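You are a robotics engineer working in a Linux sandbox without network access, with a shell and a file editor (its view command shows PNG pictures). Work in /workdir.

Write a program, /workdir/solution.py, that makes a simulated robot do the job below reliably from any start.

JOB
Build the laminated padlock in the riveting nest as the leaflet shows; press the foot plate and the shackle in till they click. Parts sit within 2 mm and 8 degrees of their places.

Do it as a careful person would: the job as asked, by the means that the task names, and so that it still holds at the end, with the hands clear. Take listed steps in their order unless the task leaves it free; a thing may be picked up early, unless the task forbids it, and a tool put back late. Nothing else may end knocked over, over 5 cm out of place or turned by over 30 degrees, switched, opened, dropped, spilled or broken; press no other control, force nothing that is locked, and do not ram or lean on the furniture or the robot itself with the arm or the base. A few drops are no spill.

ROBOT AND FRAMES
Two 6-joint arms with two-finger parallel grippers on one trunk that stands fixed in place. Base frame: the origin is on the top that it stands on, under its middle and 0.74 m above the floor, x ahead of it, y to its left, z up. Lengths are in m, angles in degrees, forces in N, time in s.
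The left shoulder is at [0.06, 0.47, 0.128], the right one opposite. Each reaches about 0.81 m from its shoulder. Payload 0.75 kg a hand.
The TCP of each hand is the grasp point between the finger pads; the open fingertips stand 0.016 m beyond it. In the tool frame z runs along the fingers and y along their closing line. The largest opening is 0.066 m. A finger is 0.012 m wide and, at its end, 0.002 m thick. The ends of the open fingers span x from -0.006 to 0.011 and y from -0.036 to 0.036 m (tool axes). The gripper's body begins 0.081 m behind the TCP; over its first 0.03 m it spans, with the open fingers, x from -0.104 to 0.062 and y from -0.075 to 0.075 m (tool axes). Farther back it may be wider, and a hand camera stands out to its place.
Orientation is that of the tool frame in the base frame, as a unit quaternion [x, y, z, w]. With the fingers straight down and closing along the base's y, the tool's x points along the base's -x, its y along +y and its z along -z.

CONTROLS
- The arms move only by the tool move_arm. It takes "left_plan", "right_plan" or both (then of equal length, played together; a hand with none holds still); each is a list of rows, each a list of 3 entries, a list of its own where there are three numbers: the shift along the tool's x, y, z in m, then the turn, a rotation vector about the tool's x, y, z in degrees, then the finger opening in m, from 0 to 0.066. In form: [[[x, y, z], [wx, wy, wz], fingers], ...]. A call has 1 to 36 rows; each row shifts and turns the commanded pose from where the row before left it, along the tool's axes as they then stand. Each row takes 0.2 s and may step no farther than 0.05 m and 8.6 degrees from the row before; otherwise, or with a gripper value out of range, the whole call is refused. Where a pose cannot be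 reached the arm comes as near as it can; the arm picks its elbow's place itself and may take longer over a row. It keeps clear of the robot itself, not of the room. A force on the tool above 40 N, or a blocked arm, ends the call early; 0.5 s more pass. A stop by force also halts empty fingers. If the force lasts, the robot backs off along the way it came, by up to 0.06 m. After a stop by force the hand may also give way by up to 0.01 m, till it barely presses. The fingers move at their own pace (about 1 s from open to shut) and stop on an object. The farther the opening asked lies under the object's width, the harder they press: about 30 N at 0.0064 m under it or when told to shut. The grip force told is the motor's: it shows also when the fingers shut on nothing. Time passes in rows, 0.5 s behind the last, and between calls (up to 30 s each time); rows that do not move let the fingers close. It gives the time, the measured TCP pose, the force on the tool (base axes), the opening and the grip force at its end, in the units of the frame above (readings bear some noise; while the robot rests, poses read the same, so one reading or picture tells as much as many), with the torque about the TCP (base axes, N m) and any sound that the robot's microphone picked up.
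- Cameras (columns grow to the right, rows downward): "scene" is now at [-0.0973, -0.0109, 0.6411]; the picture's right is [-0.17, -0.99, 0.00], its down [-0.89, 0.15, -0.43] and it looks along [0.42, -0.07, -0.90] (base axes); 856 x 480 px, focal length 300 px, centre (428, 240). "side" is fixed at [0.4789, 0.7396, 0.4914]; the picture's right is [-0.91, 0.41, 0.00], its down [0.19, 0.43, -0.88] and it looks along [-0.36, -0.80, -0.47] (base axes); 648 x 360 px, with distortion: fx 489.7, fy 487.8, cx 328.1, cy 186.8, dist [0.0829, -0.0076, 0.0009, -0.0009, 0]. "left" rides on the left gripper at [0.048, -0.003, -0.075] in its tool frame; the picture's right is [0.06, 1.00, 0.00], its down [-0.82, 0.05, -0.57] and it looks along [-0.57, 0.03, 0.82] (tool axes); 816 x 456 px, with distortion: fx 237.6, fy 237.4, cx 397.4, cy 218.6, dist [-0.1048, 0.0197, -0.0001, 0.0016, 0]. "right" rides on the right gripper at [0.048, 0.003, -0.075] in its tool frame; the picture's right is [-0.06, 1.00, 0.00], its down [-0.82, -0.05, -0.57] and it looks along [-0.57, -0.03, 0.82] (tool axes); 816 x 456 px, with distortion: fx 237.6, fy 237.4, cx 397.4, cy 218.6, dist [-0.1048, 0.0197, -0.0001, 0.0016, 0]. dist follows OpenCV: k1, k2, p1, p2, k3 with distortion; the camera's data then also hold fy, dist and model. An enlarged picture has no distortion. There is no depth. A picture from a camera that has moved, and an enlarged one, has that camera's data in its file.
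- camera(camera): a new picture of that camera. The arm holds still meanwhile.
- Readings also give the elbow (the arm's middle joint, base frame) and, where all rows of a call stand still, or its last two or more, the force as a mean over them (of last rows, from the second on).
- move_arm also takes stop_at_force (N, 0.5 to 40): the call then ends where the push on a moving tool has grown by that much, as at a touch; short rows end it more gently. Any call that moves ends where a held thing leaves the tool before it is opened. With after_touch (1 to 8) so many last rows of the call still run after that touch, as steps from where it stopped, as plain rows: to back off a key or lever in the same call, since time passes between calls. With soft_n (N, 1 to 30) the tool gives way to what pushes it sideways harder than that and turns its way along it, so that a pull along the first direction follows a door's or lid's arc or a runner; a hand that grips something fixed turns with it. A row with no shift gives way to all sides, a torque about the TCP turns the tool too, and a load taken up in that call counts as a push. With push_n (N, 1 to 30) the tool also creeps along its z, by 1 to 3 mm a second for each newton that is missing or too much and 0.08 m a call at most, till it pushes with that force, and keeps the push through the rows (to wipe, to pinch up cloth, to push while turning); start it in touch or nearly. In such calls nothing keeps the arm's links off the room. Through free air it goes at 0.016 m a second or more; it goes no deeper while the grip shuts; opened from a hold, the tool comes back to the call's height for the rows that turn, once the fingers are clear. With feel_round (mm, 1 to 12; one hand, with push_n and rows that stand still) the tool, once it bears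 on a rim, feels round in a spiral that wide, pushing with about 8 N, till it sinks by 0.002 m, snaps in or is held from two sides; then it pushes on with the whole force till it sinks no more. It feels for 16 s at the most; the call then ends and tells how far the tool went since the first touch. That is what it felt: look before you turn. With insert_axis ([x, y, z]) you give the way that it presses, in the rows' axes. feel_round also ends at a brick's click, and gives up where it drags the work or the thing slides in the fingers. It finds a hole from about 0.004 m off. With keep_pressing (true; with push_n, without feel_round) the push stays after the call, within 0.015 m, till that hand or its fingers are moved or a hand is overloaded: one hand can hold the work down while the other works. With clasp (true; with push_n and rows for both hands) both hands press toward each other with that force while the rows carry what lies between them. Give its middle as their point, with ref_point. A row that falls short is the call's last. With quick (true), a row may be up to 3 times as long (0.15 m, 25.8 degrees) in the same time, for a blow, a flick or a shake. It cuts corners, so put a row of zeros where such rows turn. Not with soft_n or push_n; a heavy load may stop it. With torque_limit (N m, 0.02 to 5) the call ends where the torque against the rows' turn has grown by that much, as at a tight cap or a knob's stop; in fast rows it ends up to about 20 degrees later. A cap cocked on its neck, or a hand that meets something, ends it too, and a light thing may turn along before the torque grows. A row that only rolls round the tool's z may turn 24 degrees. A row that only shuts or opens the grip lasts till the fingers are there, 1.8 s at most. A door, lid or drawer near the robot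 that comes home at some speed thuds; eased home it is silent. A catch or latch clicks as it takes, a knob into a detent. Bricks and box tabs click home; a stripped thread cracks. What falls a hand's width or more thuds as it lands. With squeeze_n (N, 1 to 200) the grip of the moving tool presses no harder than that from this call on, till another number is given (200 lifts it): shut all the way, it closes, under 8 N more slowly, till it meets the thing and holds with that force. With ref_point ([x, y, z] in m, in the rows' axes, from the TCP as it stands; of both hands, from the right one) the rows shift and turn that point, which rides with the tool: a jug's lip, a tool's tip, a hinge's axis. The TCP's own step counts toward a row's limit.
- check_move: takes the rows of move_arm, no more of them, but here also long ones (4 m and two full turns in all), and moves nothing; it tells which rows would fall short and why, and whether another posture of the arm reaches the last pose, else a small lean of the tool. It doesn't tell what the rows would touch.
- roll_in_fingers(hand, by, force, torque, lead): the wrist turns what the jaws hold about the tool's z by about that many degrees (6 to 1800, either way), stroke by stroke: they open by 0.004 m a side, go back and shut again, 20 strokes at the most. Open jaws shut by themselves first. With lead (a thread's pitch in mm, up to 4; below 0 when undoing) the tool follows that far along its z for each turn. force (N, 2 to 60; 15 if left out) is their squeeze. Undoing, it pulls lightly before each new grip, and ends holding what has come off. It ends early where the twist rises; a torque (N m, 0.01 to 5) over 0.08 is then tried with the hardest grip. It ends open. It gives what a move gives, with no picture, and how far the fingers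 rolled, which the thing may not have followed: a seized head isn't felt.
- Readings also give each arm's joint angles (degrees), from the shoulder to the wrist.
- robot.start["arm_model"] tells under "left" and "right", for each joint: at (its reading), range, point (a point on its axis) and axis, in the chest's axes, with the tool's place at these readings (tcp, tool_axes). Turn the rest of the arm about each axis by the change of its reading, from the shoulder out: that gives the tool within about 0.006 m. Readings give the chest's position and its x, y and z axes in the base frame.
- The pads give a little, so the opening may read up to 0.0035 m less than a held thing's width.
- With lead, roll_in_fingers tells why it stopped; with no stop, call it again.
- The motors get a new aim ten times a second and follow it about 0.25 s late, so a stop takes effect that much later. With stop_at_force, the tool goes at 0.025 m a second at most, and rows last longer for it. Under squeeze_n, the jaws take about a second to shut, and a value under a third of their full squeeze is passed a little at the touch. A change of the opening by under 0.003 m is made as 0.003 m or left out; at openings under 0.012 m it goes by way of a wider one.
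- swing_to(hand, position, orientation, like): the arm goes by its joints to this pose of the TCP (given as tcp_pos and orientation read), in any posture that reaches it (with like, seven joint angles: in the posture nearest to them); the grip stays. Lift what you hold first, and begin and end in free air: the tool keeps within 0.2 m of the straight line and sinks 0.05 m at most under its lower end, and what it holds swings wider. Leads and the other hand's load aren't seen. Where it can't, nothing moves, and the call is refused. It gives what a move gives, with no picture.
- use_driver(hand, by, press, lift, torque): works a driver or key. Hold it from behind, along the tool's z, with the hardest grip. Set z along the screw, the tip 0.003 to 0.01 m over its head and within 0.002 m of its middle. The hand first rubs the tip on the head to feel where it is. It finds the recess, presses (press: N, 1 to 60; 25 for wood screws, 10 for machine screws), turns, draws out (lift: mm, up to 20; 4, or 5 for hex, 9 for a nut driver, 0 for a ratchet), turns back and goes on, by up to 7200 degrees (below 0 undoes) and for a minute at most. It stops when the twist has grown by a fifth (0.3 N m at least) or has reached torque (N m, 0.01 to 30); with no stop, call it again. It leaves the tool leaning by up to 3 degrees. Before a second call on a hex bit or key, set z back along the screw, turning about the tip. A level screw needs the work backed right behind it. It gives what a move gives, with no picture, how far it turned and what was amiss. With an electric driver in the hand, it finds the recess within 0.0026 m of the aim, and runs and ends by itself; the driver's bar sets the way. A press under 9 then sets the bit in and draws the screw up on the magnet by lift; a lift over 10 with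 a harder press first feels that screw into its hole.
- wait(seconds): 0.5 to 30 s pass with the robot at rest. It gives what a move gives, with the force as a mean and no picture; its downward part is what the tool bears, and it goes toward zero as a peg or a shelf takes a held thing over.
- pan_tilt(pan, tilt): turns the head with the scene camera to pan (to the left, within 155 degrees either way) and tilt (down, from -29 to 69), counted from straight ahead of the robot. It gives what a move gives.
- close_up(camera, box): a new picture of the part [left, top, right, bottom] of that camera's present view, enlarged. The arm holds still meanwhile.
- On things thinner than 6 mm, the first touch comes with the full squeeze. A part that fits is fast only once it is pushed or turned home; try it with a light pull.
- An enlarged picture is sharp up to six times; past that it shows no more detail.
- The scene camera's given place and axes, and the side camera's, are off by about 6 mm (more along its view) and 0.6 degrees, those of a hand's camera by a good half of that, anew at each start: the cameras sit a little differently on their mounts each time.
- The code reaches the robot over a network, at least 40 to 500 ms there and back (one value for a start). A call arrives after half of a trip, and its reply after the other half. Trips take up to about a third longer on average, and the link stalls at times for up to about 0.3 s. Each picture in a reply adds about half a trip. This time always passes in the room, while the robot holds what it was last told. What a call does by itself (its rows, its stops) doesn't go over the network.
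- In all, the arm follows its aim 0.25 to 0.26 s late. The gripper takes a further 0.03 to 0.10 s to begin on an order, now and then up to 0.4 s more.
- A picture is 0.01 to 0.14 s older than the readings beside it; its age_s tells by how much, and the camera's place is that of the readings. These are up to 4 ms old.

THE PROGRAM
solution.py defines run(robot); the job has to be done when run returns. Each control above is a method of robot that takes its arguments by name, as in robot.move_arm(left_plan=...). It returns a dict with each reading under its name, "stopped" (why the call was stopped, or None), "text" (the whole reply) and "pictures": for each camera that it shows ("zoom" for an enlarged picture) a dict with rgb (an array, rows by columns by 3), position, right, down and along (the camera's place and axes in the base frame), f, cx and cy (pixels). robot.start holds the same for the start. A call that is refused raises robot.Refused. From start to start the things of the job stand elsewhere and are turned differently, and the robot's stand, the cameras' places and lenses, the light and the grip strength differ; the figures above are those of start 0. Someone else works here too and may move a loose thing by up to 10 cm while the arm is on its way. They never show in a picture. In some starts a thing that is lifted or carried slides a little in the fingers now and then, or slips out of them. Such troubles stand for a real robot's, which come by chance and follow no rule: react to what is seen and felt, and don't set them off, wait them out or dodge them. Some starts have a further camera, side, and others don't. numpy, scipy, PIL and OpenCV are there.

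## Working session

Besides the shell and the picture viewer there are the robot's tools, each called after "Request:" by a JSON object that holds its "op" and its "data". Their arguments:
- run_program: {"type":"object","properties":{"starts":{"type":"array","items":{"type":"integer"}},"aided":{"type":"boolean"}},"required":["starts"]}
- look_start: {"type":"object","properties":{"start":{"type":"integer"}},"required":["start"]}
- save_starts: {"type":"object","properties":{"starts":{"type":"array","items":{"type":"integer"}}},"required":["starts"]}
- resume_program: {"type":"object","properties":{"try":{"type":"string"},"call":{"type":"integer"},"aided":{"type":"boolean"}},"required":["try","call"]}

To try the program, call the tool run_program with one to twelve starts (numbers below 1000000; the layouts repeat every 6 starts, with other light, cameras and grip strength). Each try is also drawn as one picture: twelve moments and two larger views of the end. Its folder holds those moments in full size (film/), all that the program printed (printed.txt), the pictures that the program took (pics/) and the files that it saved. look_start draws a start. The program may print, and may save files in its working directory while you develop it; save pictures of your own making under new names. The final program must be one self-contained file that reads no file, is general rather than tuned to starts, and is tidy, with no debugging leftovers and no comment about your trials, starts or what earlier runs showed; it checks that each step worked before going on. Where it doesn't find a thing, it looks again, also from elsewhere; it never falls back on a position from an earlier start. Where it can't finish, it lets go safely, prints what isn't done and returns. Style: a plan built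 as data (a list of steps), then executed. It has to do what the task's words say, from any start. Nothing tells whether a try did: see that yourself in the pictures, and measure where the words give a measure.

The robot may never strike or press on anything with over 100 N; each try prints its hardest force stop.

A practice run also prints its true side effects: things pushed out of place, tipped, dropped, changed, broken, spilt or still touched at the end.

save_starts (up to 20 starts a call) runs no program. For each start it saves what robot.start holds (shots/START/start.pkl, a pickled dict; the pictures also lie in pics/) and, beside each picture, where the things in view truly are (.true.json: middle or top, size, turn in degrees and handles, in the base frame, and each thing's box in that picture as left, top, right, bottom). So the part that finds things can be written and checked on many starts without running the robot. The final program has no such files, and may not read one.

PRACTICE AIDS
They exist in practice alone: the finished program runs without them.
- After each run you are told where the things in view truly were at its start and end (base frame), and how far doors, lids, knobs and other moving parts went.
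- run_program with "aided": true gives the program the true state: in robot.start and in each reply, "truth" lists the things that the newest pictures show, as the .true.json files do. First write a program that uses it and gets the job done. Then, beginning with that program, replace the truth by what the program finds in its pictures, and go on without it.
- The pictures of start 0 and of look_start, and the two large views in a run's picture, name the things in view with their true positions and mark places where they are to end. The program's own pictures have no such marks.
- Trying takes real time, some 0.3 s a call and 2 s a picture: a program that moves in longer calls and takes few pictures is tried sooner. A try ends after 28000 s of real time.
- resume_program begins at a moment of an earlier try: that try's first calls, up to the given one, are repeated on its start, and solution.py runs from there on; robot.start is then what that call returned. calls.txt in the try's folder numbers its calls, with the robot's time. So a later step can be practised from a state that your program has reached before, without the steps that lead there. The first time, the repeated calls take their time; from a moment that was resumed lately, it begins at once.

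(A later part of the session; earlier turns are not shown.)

```bash
cd /workdir && wc -l src/*.py w/dev.py && cat src/a_geom.py src/b_shapes.py
```

```text
  131 src/a_geom.py
  185 src/b_shapes.py
  184 src/c_vision.py
  246 src/d_arm.py
  585 src/e_job.py
  101 w/dev.py
 1432 total
"""Builds the laminated padlock in the riveting nest.

Lengths are in mm and angles in degrees. A pose is a 4 x 4 matrix. A part's frame lies in
the middle of its underside, with z up and x along the lock. A hand's frame lies between
its fingertips, with z up the fingers, x toward its camera and y along the closing line.
"""
from collections import Counter
from contextlib import suppress
from dataclasses import dataclass
from functools import cached_property
from itertools import product

import cv2
import numpy as np
from scipy.spatial import ConvexHull
from scipy.spatial.transform import Rotation


# ---------------------------------------------------------------- geometry

def frame(place=(0, 0, 0), turn=(0, 0, 0)):
    """The pose with this place and this rotation vector."""
    pose = np.eye(4)
    pose[:3, :3] = cv2.Rodrigues(np.radians(np.array(turn, float)))[0]
    pose[:3, 3] = place
    return pose


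def upright(x=0.0, y=0.0, z=0.0, yaw=0.0):
    return frame((x, y, z), (0, 0, yaw))


def from_axes(axes, place):
    pose = frame(place)
    pose[:3, :3] = Rotation.from_matrix(axes).as_matrix()
    return pose


def inverse(pose):
    return np.linalg.inv(pose)


def carry(pose, points):
    return np.asarray(points, float) @ pose[:3, :3].T + pose[:3, 3]


def twist(pose):
    """Place and rotation vector of a pose, as six numbers."""
    return np.r_[pose[:3, 3], Rotation.from_matrix(pose[:3, :3]).as_rotvec(degrees=True)]


def gap(pose, goal):
    """Shift and turn from one pose to another, in the axes that both are given in."""
    return np.r_[goal[:3, 3] - pose[:3, 3], twist(goal @ inverse(pose))[3:]]


def yaw_of(pose):
    return np.degrees(np.arctan2(pose[1, 0], pose[0, 0]))


def tilt_of(pose):
    return np.degrees(np.arccos(np.clip(pose[2, 2], -1, 1)))


def levelled(pose, z=None):
    return upright(pose[0, 3], pose[1, 3], pose[2, 3] if z is None else z, yaw_of(pose))


def raised(pose, by):
    return upright(z=by) @ pose


def lowest(pose, points):
    return carry(pose, points)[:, 2].min()


def at_height(pose, eye, z):
    """The pose moved along the line of sight to another height."""
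    return frame((pose[:3, 3] - eye) * (z - pose[2, 3]) / (pose[2, 3] - eye[2])) @ pose


def facing(pose, yaw):
    """The pose or its half turn, whichever is nearer to a yaw. Every part is the same both ways."""
    return pose @ upright(yaw=180) if abs(wrap(yaw_of(pose) - yaw)) > 90 else pose


def wrap(angle, period=360):
    return (angle + period / 2) % period - period / 2


def unit(vectors):
    return vectors / (np.linalg.norm(vectors, axis=-1, keepdims=True) + 1e-12)


def corners(low, high):
    return np.array([(x, y, z) for x in (low[0], high[0]) for y in (low[1], high[1])
                     for z in (low[2], high[2])], float)


def slab(a, b, z):
    """Points all over a level rectangle with half sides a and b."""
    return np.array([(x, y, z) for x in np.linspace(-a, a, int(a / 2) + 2) for y in np.linspace(-b, b, int(b / 2) + 2)])


def column(x, y, *tiers):
    """Points round an upright stack of cylinders, each given by its radius and its heights."""
    return np.array([(x + r * np.cos(a), y + r * np.sin(a), z) for r, low, high in tiers
                     for z in np.arange(low, high + 1, 15) for a in np.arange(0, 2 * np.pi, 6 / r)])


def hull(points):
    """The faces of the convex solid with these corners."""
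    return ConvexHull(points).equations


def outside(points, faces):
    """Roughly how far points lie outside a solid."""
    return (points @ faces[:, :3].T + faces[:, 3]).max(axis=1)


def hidden(points, hulls):
    """Which points lie behind one of these solids, seen from the origin."""
    out = np.zeros(len(points), bool)
    for faces in hulls:
        rate = 1e-12 - points @ faces[:, :3].T
        cross = 1 - faces[:, 3] / rate
        enter = np.where(rate < 0, cross, 0).max(axis=1)
        out |= enter < np.where(rate > 0, cross, 1).min(axis=1)
    return out


# ---------------------------------------------------------------- what the things look like
# An edge sample is a row: point (3), direction (3), normal of the face that has to look at
# the camera (3), radius (1; not zero for the outline of a round bar along that direction).

def outline(a, b, r=0.0, x=0.0, y=0.0, step=1.0):
    """Points and directions round a rounded rectangle with half sides a and b."""
    arc = np.linspace(0, np.pi / 2, 16)
    ring = np.vstack([np.c_[x + sx * (a - r) + r * np.cos(arc + k * np.pi / 2),
                            y + sy * (b - r) + r * np.sin(arc + k * np.pi / 2)]
                      for k, (sx, sy) in enumerate([(1, 1), (-1, 1), (-1, -1), (1, -1)])])
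    legs = np.roll(ring, -1, axis=0) - ring
    run = np.r_[0, np.cumsum(np.linalg.norm(legs, axis=1))]
    count = 4 * max(3, round(run[-1] / step / 4))
    at = (np.arange(count) + 0.5) * run[-1] / count
    leg = np.searchsorted(run, at) - 1
    along = unit(legs[leg])
    return ring[leg] + along * (at - run[leg])[:, None], along


def depth_in(points, a, b, r=0.0, x=0.0, y=0.0):
    over = np.abs(points - (x, y)) - (a - r, b - r)
    return r - np.linalg.norm(np.maximum(over, 0), axis=1) - np.minimum(over.max(axis=1), 0)


def rim(z, *boxes, step=1.0, out=0.0, up=1.0):
    """The level edge round the union of rounded rectangles, on a face that looks out and up by so much."""
    rows = []
    for box in boxes:
        points, along = outline(*box, step=step)
        free = np.all([depth_in(points, *other) < 0.01 for other in boxes], axis=0)
        flat = np.zeros(len(points))
        normal = np.c_[out * along[:, 1], -out * along[:, 0], flat + up]
        rows.append(np.c_[points, flat + z, along, flat, normal, flat][free])
    return np.vstack(rows)


def prism(low, high, *boxes, step):
    """The level edges of a block, for an eye above it or somewhat below."""
    return np.vstack([rim(z, *boxes, step=step, out=out, up=up)
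                      for z, out, up in ((high, 0, 1), (high, 0.4, -0.9), (low, 1, 0), (low, -0.4, -0.9))])


def disc(r, x=0.0, y=0.0):
    return r, r, r, x, y


def bar(path, r, normal=(0, 0, 0)):
    """Both outlines of a round bar; with a normal, of the quarter that faces that way."""
    along = unit(np.gradient(path, axis=0))
    return np.vstack([np.c_[path, along, np.tile(np.r_[normal, side * r], (len(path), 1))]
                      for side in (1, -1)])


def uprights(a, b, r, low, high, step=1.0, quarter=True):
    """Upright bars in the four corners of a rounded rectangle."""
    z = np.arange(low + step / 2, high, step)
    return np.vstack([bar(np.c_[0 * z + sx * (a - r), 0 * z + sy * (b - r), z], r,
                          quarter * unit(np.array([sx, sy, 0.0])))
                      for sx in (1, -1) for sy in (1, -1)])


@dataclass
class Shape:
    size: tuple         # length along the lock, width, height
    level: float        # height of its plainest face
    colour: str
    spots: list         # points that show its colour
    edges: np.ndarray

    @property
    def large(self):
        return self.size[0] > 30

    @cached_property
    def skin(self):
        """Points all over it."""
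        a, b, _ = self.size
        return np.vstack([self.edges[:, :3], slab(a / 2 - 2, b / 2 - 2, self.level)])

    def box(self, margin=0.0):
        a, b, h = self.size
        return corners((-a / 2 - margin, -b / 2 - margin, 0), (a / 2 + margin, b / 2 + margin, h))

    def seen_from(self, eye):
        """Points and directions of the edges that face an eye."""
        points, along, normal, radius = np.split(self.edges, [3, 6, 9], axis=1)
        sight = unit(eye - points)
        across = unit(np.cross(along, sight))
        facing = np.where(radius[:, 0] == 0, (normal * sight).sum(axis=1) > 0.15,
                          (normal * across * np.sign(radius)).sum(axis=1)
                          >= 0.7 * np.linalg.norm(normal, axis=1))
        return (points + radius * across)[facing], along[facing]


def mirrored(*points):
    return [(sx * x, sy * y, z) for x, y, z in points for sx in (1, -1) for sy in (1, -1)]


BLANK = (32, 16, 8)
RIVETS = [(x, y) for x in (25, -25) for y in (10, -10)]
BORE = [disc(7.4), (2.5, 10)]
POCKETS = [(7, 5.2), (20, 3.9), (4.2, 7.2, 0, 10.4), (4.2, 7.2, 0, -10.4), disc(5.1, 20), disc(5.1, -20)]
LEG_HOLES = [disc(5.1, 20), disc(5.1, -20)]


def plate(colour, cutouts):
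    return Shape((64, 32, 4), 4, colour, mirrored((8, 13, 4), (17, 11, 4), (28.5, 3, 4)), np.vstack(
        [rim(4, BLANK, step=1.5), rim(4, *cutouts), rim(4, *[disc(2.57, *at) for at in RIVETS])]))


def rivets(low):
    return np.vstack([rim(43.4, *[disc(1.15, *at) for at in RIVETS]),
                      uprights(27.25, 12.25, 2.25, low, 41, step=3, quarter=False)])


class Bow(Shape):
    """The shackle: a bent round bar from some height up, with plain edges about it."""

    def __init__(self, size, level, colour, spots, edges, low, r=4.75, bend=47.5):
        super().__init__(size, level, colour, spots, edges)
        arc, leg = np.radians(np.arange(2, 180, 4)), np.arange(low, bend, 3.0)
        self.r, self.path = r, np.vstack([np.c_[0 * leg + 20, 0 * leg, leg],
                                          np.c_[20 * np.cos(arc), 0 * arc, bend + 20 * np.sin(arc)],
                                          np.c_[0 * leg - 20, 0 * leg, leg][::-1]])
        outward = np.cross((0, -1, 0), -unit(np.gradient(self.path, axis=0)))
        around = np.radians(np.arange(0, 360, 4))[:, None, None]
        self.normals = np.cos(around) * outward + np.sin(around) * np.array([0, 1, 0])
        self.skin = np.vstack([edges[:, :3], *(self.path + r * self.normals[::11])])

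    def seen_from(self, eye):
        skin = self.path + self.r * self.normals
        sight = unit(eye - skin)
        grazed = np.abs((sight * self.normals).sum(axis=2)) < 0.035
        points, along = (np.vstack(pair) for pair in zip(
            super().seen_from(eye), (skin[grazed], np.cross(self.normals, sight)[grazed])))
        passes = np.linalg.norm(np.cross(self.path - points[:, None], unit(eye - points)[:, None]), axis=2)
        free = passes.min(axis=1) > self.r - 0.15
        return points[free], along[free]


CORE = [disc(6.9), (2, 9.5)]
SHAPES = {
    "nest": Shape((122, 74, 19), 19, "dark", mirrored((20, 22.5, 19), (38.5, 10, 19)), np.vstack(
        [rim(19, (41, 25), step=2), rim(19, (36, 20), step=2),
         rim(18.7, *[disc(5.5, x, y) for x in (52, -52) for y in (27, -27)], step=2)])),
    "bumper": Shape((69, 37, 12), 12, "blue", mirrored((15, 4, 2.5), (20, 17.4, 12)), np.vstack(
        [rim(12, (34.5, 18.5, 10.5), step=1.5), rim(12, (32.55, 16.55, 8.6), step=1.5), rim(2.5, disc(7))])),
    "foot plate": Shape((64, 32, 43.4), 4, "grey", mirrored((4, 4, 4), (12, 10, 4), (18, 3, 4)),
                        np.vstack([rim(4, BLANK), rim(0, BLANK, up=-1), rivets(7)])),
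    "bore plate": plate("grey", BORE),
    "latch plate": plate("gold", POCKETS),
    "shackle plate": plate("dark", LEG_HOLES),
    "core": Shape((14, 19, 21), 16, "gold", mirrored((1, 4, 13), (4, 3, 13)), np.vstack(
        [prism(0.8, 15.7, *CORE, step=0.6), uprights(2, 9.5, 0.05, 1, 15, step=0.8)])),
    "cam": Shape((12, 10, 11), 11, "red", mirrored((2, 3.2, 9), (4.5, 1, 9)), np.vstack(
        [prism(0.1, 10.9, (5.9, 4.9, 1.9), step=0.5), rim(11, (4, 1.75), step=0.5),
         uprights(6, 5, 2, 1, 10, step=0.6)])),
    "dog": Shape((8, 14, 11), 11, "orange", mirrored((2, 2, 9), (2, 5, 9)), np.vstack(
        [prism(0.2, 10.8, (3.8, 6.8, 0.5), step=0.5), uprights(4, 7, 0.7, 1, 10, step=0.6)])),
    "shackle": Bow((50, 10, 72), 50, "any", [(0, 0, 72)], rim(3.3, disc(4.75, 20), disc(4.75, -20), step=0.4), 10),
    "stand": Bow((110, 50, 72), 18, "wood", mirrored((42, 15, 18), (5, 18, 18)), rim(18, (55, 25), step=1.5), 19),
}


def finger(opening, side, margin=0.0):
    """Corners of one finger in the hand's frame."""
    inner = opening / 2 - 0.15
    return np.array([(x + np.sign(x) * margin, side * (inner + y), z)
                     for z, xs, ys in ((-margin, (-5, 5), (-margin, 1.7 + margin)),
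                                       (60, (-26.6, 16.4), (6 - margin, 28.7 + margin)))
                     for x in xs for y in ys])


def fingers(opening):
    """The edges of both fingers that their camera sees against the background."""
    rows = []
    for side in (1, -1):
        c = finger(opening, side)
        for start, end, share, count in ((c[0], c[2], 1, 14), (c[0], c[4], 0.45, 24), (c[3], c[7], 0.4, 24)):
            points = start + np.linspace(0.1, 0.9, count)[:, None] * share * (end - start)
            rows.append(np.c_[points, np.tile(np.r_[unit(end - start), 0, 0, 1, 0], (count, 1))])
    spots = [(0, side * (opening / 2 + 3), 12) for side in (1, -1)]
    return Shape((24, opening + 20, 20), 0, "dark", spots, np.vstack(rows))
```

```bash
cd /workdir && cat src/c_vision.py
```

```text
# ---------------------------------------------------------------- finding a shape in a picture

SEEN, SURE = 0.55, 0.78     # scores of a thing that is there, and of a fit that needs no second try
HUES = {"blue": (218, 25, 0.4), "red": (0, 10, 0.42), "orange": (23, 10, 0.57),    # hue, its spread, strength
        "gold": (46, 14, 0.4), "wood": (33, 12, 0.35)}


def colour_match(rgb, colour):
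    """How well pixels agree with a colour's name, from 0 to 1."""
    hue, strength, _ = cv2.split(cv2.cvtColor(rgb.astype(np.float32), cv2.COLOR_RGB2HSV))
    if colour in HUES:
        middle, spread, least = HUES[colour]
        return np.exp(-0.5 * (wrap(hue - middle) / spread) ** 4) * np.clip(1 + 7 * (strength - least), 0, 1)
    if colour == "any":
        return np.ones_like(hue)
    return np.clip(2 - 7 * strength, 0, 1)


@dataclass
class Match:
    pose: np.ndarray
    score: float        # share of its edges that are there


def best_of(matches):
    return max(matches, key=lambda match: match.score)


def ranked(matches):
    return sorted(matches, key=lambda match: -match.score)


class View:
    """An undistorted picture with its camera's pose. Solids, given by their corners, hide parts of it."""

    def __init__(self, picture, camera, solids=()):
        self.rgb, self.camera, self.solids = np.ascontiguousarray(picture["rgb"]), camera, solids
        self.focal, self.centre = picture["f"], np.array([picture["cx"], picture["cy"]], float)
        level = max(float(np.median(self.rgb)), 30.0)
        self.tone = cv2.GaussianBlur(np.sqrt(self.rgb.astype(np.float32) * (90 / level) + 6), (0, 0), 0.8)

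    def hulls(self, solids):
        return [hull(carry(inverse(self.camera), solid)) for solid in [*self.solids, *solids]]

    def pixels(self, points):
        """Where points of the camera's frame show."""
        return points[..., :2] / points[..., 2:] * self.focal + self.centre

    def inside(self, pixels):
        return np.all((pixels > 2) & (pixels < np.array(self.rgb.shape[1::-1]) - 3), axis=-1)

    @staticmethod
    def sample(image, pixels):
        return cv2.remap(image, pixels.astype(np.float32), None, cv2.INTER_LINEAR,
                         borderMode=cv2.BORDER_REPLICATE)

    def search(self, shape, guess, reach, yaws, cell, solids=(), count=1):
        """The best placings of a shape when a guess is shifted on the level and turned by these yaws."""
        level = upright(*carry(guess, (0, 0, shape.level)), yaw_of(guess))
        ahead_of_lens = inverse(self.camera) @ level
        eye = inverse(ahead_of_lens)[:3, 3]

        def flatten(points):
            return (eye - (points - eye) * eye[2] / (points[:, 2:] - eye[2]))[:, :2] / cell

        stencils, turns = [], [upright(yaw=yaw) @ inverse(level) @ guess for yaw in yaws]
        for turn in turns:
            points, along = shape.seen_from(carry(inverse(turn), eye))
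            at, ahead = flatten(carry(turn, points)), flatten(carry(turn, points + 0.1 * along))
            normal = (unit(ahead - at) @ (1j, -1)) ** 2
            stencils.append((np.rint(at).astype(int), normal, np.rint(flatten(carry(turn, shape.spots))).astype(int)))
        pad = max(np.abs(np.vstack([at, spots])).max() for at, _, spots in stencils) + 1
        steps = np.ceil(np.broadcast_to(reach, 2) / cell).astype(int)
        x, y = np.meshgrid(*[np.arange(-half, half + 1) * cell for half in steps + pad])
        plane = carry(ahead_of_lens, np.dstack([x, y, 0 * x]))
        pixels = self.pixels(plane)
        blur = 0.4 * cell * self.focal / ahead_of_lens[2, 3]
        tone = self.sample(cv2.GaussianBlur(self.tone, (0, 0), blur) if blur > 0.8 else self.tone, pixels)
        slope = ((np.gradient(tone, axis=1) + 1j * np.gradient(tone, axis=0)) ** 2).sum(axis=2)
        shown = self.inside(pixels) & ~hidden(plane.reshape(-1, 3), self.hulls(solids)).reshape(x.shape)
        slope *= shown / (np.abs(slope) + 0.06)
        field = cv2.GaussianBlur(np.dstack([slope.real, slope.imag]).astype(np.float32), (0, 0), 0.8)
        tint = np.where(shown, colour_match(self.sample(self.rgb, pixels), shape.colour), 0.5)
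        scores, (across, along) = [], 2 * steps + 1
        for at, normal, spots in stencils:
            stencil = np.zeros((2 * pad + 1, 2 * pad + 1, 2), np.float32)
            np.add.at(stencil, (at[:, 1] + pad, at[:, 0] + pad), np.c_[normal.real, normal.imag] / max(len(at), 60))
            colour = np.mean([tint[v:v + along, u:u + across] for u, v in spots + pad], axis=0)
            scores.append(cv2.matchTemplate(field, stencil, cv2.TM_CCORR) * (0.4 + 0.6 * colour))
        scores, found = np.array(scores), []
        apart = int(min(shape.size[:2]) / 2 / cell)
        for _ in range(count):
            k, v, u = np.unravel_index(np.argmax(scores), scores.shape)
            found.append(Match(level @ upright(*((u, v) - steps) * cell) @ turns[k], float(scores[k, v, u])))
            scores[:, max(v - apart, 0):v + apart + 1, max(u - apart, 0):u + apart + 1] = 0
        return found

    def edge_offsets(self, pixels, normals, reach):
        """Distance along each normal to the likeliest edge, and how plain that edge is."""
        steps = np.arange(-reach - 1, reach + 2)
        line = pixels[:, None] + normals[:, None] * steps[:, None]
        tone = sum(self.sample(self.tone, line + k * normals[:, None, ::-1] * (1, -1)) for k in (-2, 0, 2))
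        slope = np.linalg.norm(tone[:, 2:] - tone[:, :-2], axis=2) / 6
        before, here, after = slope[:, :-2], slope[:, 1:-1], slope[:, 2:]
        peaks = np.sqrt(here) * (here > before) * (here >= after)
        best = np.argmax(peaks * np.exp(-0.5 * (steps[2:-2] / (0.6 * reach)) ** 2), axis=1)
        a, b, c, peak = (values[np.arange(len(best)), best] for values in (before, here, after, peaks))
        offset = steps[2:-2][best] + np.clip(0.5 * (a - c) / np.minimum(a - 2 * b + c, -1e-6), -0.5, 0.5)
        return offset, (peak > 0) * b ** 2 / (b ** 2 + 0.1 ** 2)

    def fit(self, shape, guess, spread, solids=(), tries=24):
        """The best fit of a shape's edges near a guess.

        spread tells how far the guess may be off: three lengths and three angles in its own frame.
        """
        guess, hulls = inverse(self.camera) @ guess, self.hulls(solids)
        dice, middle = np.random.default_rng(0), np.array([0, 0, shape.level])
        ray = unit(inverse(guess)[:3, 3] - middle)
        best = Match(guess, 0.0)
        for k in range(tries):
            chance = dice.normal(size=6) * spread * (0.7 if k else 0)
            start = guess @ frame(middle + ray * chance[2] + np.r_[np.clip(chance[:2], -0.6, 0.6), 0], chance[3:])
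            match = self.refine(shape, start @ frame(-middle), guess, spread, (2.5, 1.2, 0.7)[k % 3], hulls)
            best = best_of([best, match])
        return Match(self.camera @ best.pose, best.score)

    def locate(self, shape, guesses, spread, reach, turn, solids=()):
        """Fits a shape at the first guess, and searches ever more widely round all of them while that is poor."""
        yaws, cell = np.arange(-turn, turn + 1, 3), 1.0 if shape.large else 0.6
        match = self.fit(shape, guesses[0], spread, solids)
        for group in (guesses[:1], guesses[1:]):
            if match.score < SURE:
                rough = ranked(self.search(shape, guess, reach, yaws, cell, solids)[0] for guess in group)
                match = best_of([match, *(self.fit(shape, found.pose, spread, solids) for found in rough[:4])])
        return self.vetted(shape, match)

    def sweep(self, shape, place, reach, solids):
        """The likeliest poses of a shape that has fallen near a place, lying any way and on anything."""
        yaws, cell = (np.arange(0, 360, 6), 1.5) if shape.large else (np.arange(0, 360, 15), 1.0)
        rough = []
        for tilt, z in product(range(0, 91, 15), (0, 16, 32, 48)):
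            for way in np.linspace(0, 180, max(1, round(12 * np.sin(np.radians(tilt)))), endpoint=False):
                tipped = frame(turn=(0, tilt, 0)) @ upright(yaw=way)
                guess = upright(*place - carry(tipped, (0, 0, shape.level))[:2], z - lowest(tipped, shape.skin))
                rough += self.search(shape, guess @ tipped, reach, yaws, cell, solids)
        return ranked(self.vetted(shape, self.fit(shape, found.pose, (5, 5, 5, 7, 7, 7), solids, tries=12))
                      for found in ranked(rough)[:30])

    def vetted(self, shape, match):
        """The match, marked down if the shape doesn't have its own colour there."""
        spots = self.pixels(carry(inverse(self.camera) @ match.pose, shape.spots))
        tint = np.mean(colour_match(self.sample(self.rgb, spots[None]), shape.colour))
        return Match(match.pose, match.score * min(1.0, 0.5 + float(tint)))

    def refine(self, shape, pose, guess, spread, slack, hulls):
        """Draws a shape's edges onto those within slack of them. Poses are in the camera's frame."""
        stiffness = np.diag(1 / np.array(spread, float) ** 2)
        scale = self.focal / pose[2, 3]
        for reach in np.rint(np.geomspace(max(slack * scale, 4), 3, 7)).astype(int):
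            points, along = shape.seen_from(inverse(pose)[:3, 3])
            seen = carry(pose, points)
            keep = self.inside(self.pixels(seen)) & ~hidden(seen, hulls)
            if keep.sum() < 16:
                return Match(guess, 0.0)
            points, along = points[keep], along[keep]
            pixels = self.pixels(seen[keep])
            normals = unit(self.pixels(carry(pose, points + 0.01 * along)) - pixels)[:, ::-1] * (1, -1)
            offset, plain = self.edge_offsets(pixels, normals, reach)
            targets = pixels + normals * offset[:, None]
            for _ in range(3):
                seen = carry(pose, points)
                miss = ((targets - self.pixels(seen)) * normals).sum(axis=1)
                pull = np.c_[normals, -(normals * seen[:, :2]).sum(axis=1) / seen[:, 2]]
                pull = (pull * self.focal / seen[:, 2:]) @ pose[:3, :3]
                jacobian = np.c_[pull, np.radians(np.cross(points, pull))]
                noise = max(reach / 3, 0.1 * scale)
                weight = plain / (1 + (miss / noise) ** 2) ** 2 / (3 * noise) ** 2
                step = np.linalg.solve(jacobian.T @ (jacobian * weight[:, None]) + stiffness,
                                       jacobian.T @ (weight * miss) - stiffness @ twist(inverse(guess) @ pose))
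                pose = pose @ frame(step[:3], step[3:])
        strain = np.sum((twist(inverse(guess) @ pose) / spread) ** 2)
        return Match(pose, float(np.mean(plain * np.exp(-(miss / max(1.3, 0.25 * scale)) ** 2)) - 0.003 * strain))
```

```bash
cd /workdir && cat src/d_arm.py
```

```text
# ---------------------------------------------------------------- the robot

HAND = frame((2.5, 0, 16), (180, 0, 0))     # the hand's frame in the tool's
WIDE = 66.0
BODY = np.array([(x, side * y, z) for x, y in ((-104, 20), (-20, 75), (20, 75), (64, 25))
                 for side in (1, -1) for z in (97, 200)], float)


class Setback(Exception):
    """A step didn't work and may be tried again."""


class Unreachable(Setback):
    """The arm can't take up a pose."""


class Link:
    """The robot with its latest readings."""

    def __init__(self, robot):
        self.robot, self.state, self.clicks = robot, dict(robot.start), 0

    def call(self, control, **arguments):
        try:
            reply = getattr(self.robot, control)(**arguments)
        except self.robot.Refused as refusal:
            raise Unreachable(str(refusal)) from None
        self.state.update(reply)
        self.clicks += any(sound in str(reply.get("heard")) for sound in ("snap", "click"))
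        return reply

    def close_up(self, camera, lens, points):
        """An enlarged picture that takes in these points of the camera's frame."""
        matrix = np.array([[lens["f"], 0, lens["cx"]], [0, lens.get("fy", lens["f"]), lens["cy"]], [0, 0, 1]])
        bent = np.array(lens.get("dist", np.zeros(5)), float)
        pixels = cv2.projectPoints(points, np.zeros(3), np.zeros(3), matrix, bent)[0][:, 0]
        size = np.array(lens["rgb"].shape[1::-1], float) - 1
        half = size / 2 * np.clip((np.ptp(pixels, axis=0) / size).max(), 1 / 6, 0.95)
        middle = np.clip((pixels.min(axis=0) + pixels.max(axis=0)) / 2, half, size - half)
        box = np.maximum(np.r_[middle - half, middle + half], 0).tolist()
        return self.call("close_up", camera=camera, box=box)["pictures"]["zoom"]


def camera_pose(picture):
    return from_axes(np.c_[picture["right"], picture["down"], picture["along"]],
                     1000 * np.array(picture["position"]))


class Chain:
    """Where an arm's six joints put its hand."""
    JOINTS = [0, 1, 3, 4, 5, 6]

    def __init__(self, model, chest):
        self.home = np.array(model["at"])[self.JOINTS]
        self.low, self.high = np.array(model["range"])[self.JOINTS].T
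        self.points = 1000 * (np.array(model["point"])[self.JOINTS] + chest)
        self.axes = unit(np.array(model["axis"])[self.JOINTS])
        self.hand = from_axes(np.array(model["tool_axes"]).T, 1000 * (np.array(model["tcp"]) + chest)) @ HAND

    def pose_and_rates(self, angles):
        pose, axes, points = np.eye(4), [], []
        for axis, point, turn in zip(self.axes, self.points, angles - self.home):
            axes.append(pose[:3, :3] @ axis)
            points.append(carry(pose, point))
            joint = frame(turn=axis * turn)
            joint[:3, 3] = point - joint[:3, :3] @ point
            pose = pose @ joint
        pose = pose @ self.hand
        return pose, np.c_[np.radians(np.cross(axes, pose[:3, 3] - points)), axes].T

    def pose(self, angles):
        return self.pose_and_rates(angles)[0]

    def solve(self, goal, angles):
        for _ in range(40):
            pose, rates = self.pose_and_rates(angles)
            step = np.linalg.solve(rates.T @ rates + 1e-4 * np.eye(6), rates.T @ gap(pose, goal))
            angles = angles + step / max(1, np.abs(step).max() / 20)
            if np.abs(step).max() < 1e-4:
                break
        return angles

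    def polar(self, pose):
        """Bearing and distance of a pose, seen from the shoulder."""
        x, y = pose[:2, 3] - self.points[0, :2]
        return np.degrees(np.arctan2(y, x)), np.hypot(x, y)


class Arm:
    """One arm with its camera.

    Its joints sag, and stick till their aim is some way ahead of them. The arm keeps track of
    both, and of what its readings are off by, so that moves are given as true poses.
    """
    STILL = np.array([0.03, 0.04, 0.06, 0.15, 0.1, 0.15])       # smaller joint moves are left out
    RUN_UP = np.array([0.7, -1.3, -1.3, 0, 0, 1.5])             # enough to get every joint sliding
    DOUBT = np.array([2, 0.7, 0.7, 3, 3, 3, 1, 1, 1.5, 0.6, 0.6, 0.6, 6, 6, 4])

    def __init__(self, link, name):
        self.link, self.name, self.side = link, name, 1 if name == "left" else -1
        self.chain = Chain(link.state["arm_model"][name], np.array(link.state["chest position"]))
        self.lens = link.state["pictures"][name]
        self.mount = inverse(self.reading()) @ camera_pose(self.lens)
        self.error = np.zeros(15)       # of the six joints, the hand's pose and the shoulder's place
        self.sightings = []
        self.lead = np.zeros((2, 6))    # what each joint needs beyond the rule, going down and going up
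        self.opening, self.gripped = WIDE, 0.0      # the opening asked for, and the width of what it holds
        self.aim = self.aim_for(self.angles(), np.zeros(6))

    def reading(self):
        state = self.link.state
        return from_axes(Rotation.from_quat(state[self.name + "_orientation"]).as_matrix(),
                         1000 * np.array(state[self.name + "_tcp_pos"])) @ HAND

    def angles(self):
        return self.chain.solve(self.reading(), np.array(self.link.state[self.name + "_joint angles"])[Chain.JOINTS])

    def width(self):
        return 1000 * self.link.state[self.name + "_opening"]

    def pose(self, angles=None):
        joints, shift, turn, shoulder = np.split(self.error, [6, 9, 12])
        angles = self.angles() if angles is None else angles
        return frame(shoulder) @ self.chain.pose(angles + joints) @ frame(shift, turn)

    def solve(self, goal):
        """The joint readings that bring the hand to a pose."""
        joints, shift, turn, shoulder = np.split(self.error, [6, 9, 12])
        bearing = self.chain.polar(goal)[0]
        waist, roll = np.sign(self.chain.axes[[0, 5], 2]) * (bearing, wrap(yaw_of(goal) - bearing - 180))
        goal = frame(-shoulder) @ goal @ inverse(frame(shift, turn))
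        return self.chain.solve(goal, np.array([waist, 10, 100, 0, 70, roll])) - joints

    def learn(self, seen, truly, spread):
        """Takes in that what it sees at one pose truly stands at another, within this spread."""
        self.sightings.append((self.angles(), inverse(self.pose()) @ seen, truly, np.array(spread, float)))
        for _ in range(3):
            rows, misses = [np.diag(1 / self.DOUBT)], [-self.error / self.DOUBT]
            for angles, from_hand, place, allowed in self.sightings:
                hand = self.pose(angles)
                rates = np.c_[self.chain.pose_and_rates(angles + self.error[:6])[1],
                              np.kron(np.eye(2), hand[:3, :3]), np.eye(6, 3)]
                rates[:3] += np.radians(np.cross(rates[3:].T, hand[:3, :3] @ from_hand[:3, 3])).T
                miss = gap(hand @ from_hand, place)
                weight = 1 / np.sqrt(allowed ** 2 + (miss / 2) ** 2)
                rows.append(rates * weight[:, None])
                misses.append(miss * weight)
            self.error = self.error + np.linalg.lstsq(np.vstack(rows), np.hstack(misses), rcond=None)[0]

    def aim_for(self, angles, sense):
        """The aim that brings each joint to its angle going up (1) or down (-1), or holds it there (0)."""
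        sag = -self.chain.pose_and_rates(angles)[1][2] * (0, 0.125, 0.09, 0, 0, 0)
        slack = np.array([0.17, 0.05, 0.05, 0.12, 0.15, 0.2]) + 0.6 * np.abs(sag)
        return angles - sag + sense * slack + ((1 - sense) * self.lead[0] + (1 + sense) * self.lead[1]) / 2

    def swing(self, aim):
        if np.any((aim < self.chain.low) | (aim > self.chain.high)):
            raise Unreachable("a joint would pass its stop")
        tool = self.chain.pose(aim) @ inverse(HAND)
        stopped = self.link.call("swing_to", hand=self.name, position=(tool[:3, 3] / 1000).tolist(),
                                 orientation=Rotation.from_matrix(tool[:3, :3]).as_quat().tolist(),
                                 like=np.insert(aim, 2, 0).tolist())["stopped"]
        self.aim = self.angles() if stopped else aim
        if self.gripped and self.width() < max(self.gripped - 2, 0.3):
            self.grip(0)
            if not self.gripped:
                raise Setback("it slipped out of the fingers")
        return stopped

    def go(self, angles, free=True):
        """Brings the joints to these readings. In free air it learns from how far they miss."""
        way = angles - self.angles()
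        sense = np.sign(way) * (np.abs(way) > self.STILL)
        stopped = self.swing(self.aim_for(angles, sense))
        if free and not stopped:
            miss = np.clip(angles - self.angles(), -0.5, 0.5) * (np.abs(way) > 0.3)
            self.lead += 0.4 * miss * np.array([sense < 0, sense > 0])

    def move(self, goal, free=True):
        self.go(self.solve(goal), free)

    def rest(self):
        """Takes the strain off all joints where they stand."""
        self.swing(self.aim_for(self.angles(), np.zeros(6)))

    def land(self, goal, within, tries=4):
        """Comes down to a pose with a run-up, till it is within these distances along the hand's axes."""
        angles = self.solve(goal)
        rates, run_up = self.chain.pose_and_rates(angles)[1], self.RUN_UP.copy()
        run_up[3:5] = -np.linalg.solve(rates[:2, 3:5], rates[:2] @ run_up)
        run_up *= max(1.0, 11 / max(rates[2] @ run_up, 4))
        for _ in range(tries):
            self.go(angles + run_up)
            self.go(angles)
            miss = twist(inverse(goal) @ self.pose())[:3]
            if np.all(np.abs(miss) < within):
                break
        return miss

    def lowered(self, angles, by):
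        """The readings with the hand that much lower by the shoulder alone."""
        return angles - np.eye(6)[1] * by / self.chain.pose_and_rates(angles)[1][2, 1]

    def sink(self, by):
        """Moves down by the shoulder alone, which keeps the hand on its way better than all joints do."""
        self.swing(self.aim_for(self.lowered(self.angles(), by), np.eye(6)[1] * np.sign(by)))

    def shake(self, radius, press=0.0):
        """Runs the fingertips twice round a small level circle, pressing down by so much."""
        middle, aims = self.lowered(self.angles(), press), []
        rates = np.linalg.norm(self.chain.pose_and_rates(middle)[1][:2], axis=0) + 1e-6
        for k in range(17):
            way = np.array([np.cos(k * np.pi / 4), 0, 0, 0, np.sin(k * np.pi / 4), 0]) * (k < 16)
            aims.append(self.aim_for(middle + way * radius / rates, way + np.eye(6)[1] * np.sign(press)))
        tools = [self.chain.pose(aim) for aim in [self.aim, *aims]]
        self.rows([twist(HAND @ inverse(before) @ after @ inverse(HAND)) for before, after in zip(tools, tools[1:])])
        self.aim = aims[-1]

    def rows(self, steps, **options):
        """Plays shifts and turns, given in the tool's axes."""
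        plan = [[(step[:3] / 1000).tolist(), step[3:].tolist(), self.opening / 1000] for step in steps]
        self.link.call("move_arm", **{self.name + "_plan": plan}, **options)

    def grip(self, opening, **options):
        self.opening = float(np.clip(opening, 0, WIDE))
        self.rows(np.zeros((1, 6)), **options)
        self.gripped = self.width() if opening == 0 and self.width() > 0.3 else 0.0

    def look(self, points):
        """A close-up of points given in the base frame."""
        picture = self.link.close_up(self.name, self.lens, carry(inverse(self.pose() @ self.mount), points))
        return View(picture, self.pose() @ self.mount,
                    [carry(self.pose(), finger(self.width(), side, 0.7)) for side in (1, -1)])

    def find_fingers(self):
        """Measures where the camera sits from how it sees the open fingers."""
        shape, hand = fingers(self.width()), self.pose()
        view = self.look(carry(hand, corners((-15, -45, -5), (10, 45, 20))))
        view.solids = []
        rough = best_of(view.search(shape, hand @ upright(z=z), 9, [0], 0.5)[0] for z in range(-8, 9, 2))
        match = view.fit(shape, rough.pose, (2, 2, 2, 0.7, 0.7, 0.7), tries=12)
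        if match.score > 0.4:
            self.mount = inverse(match.pose) @ view.camera
        return match.score > 0.4
```

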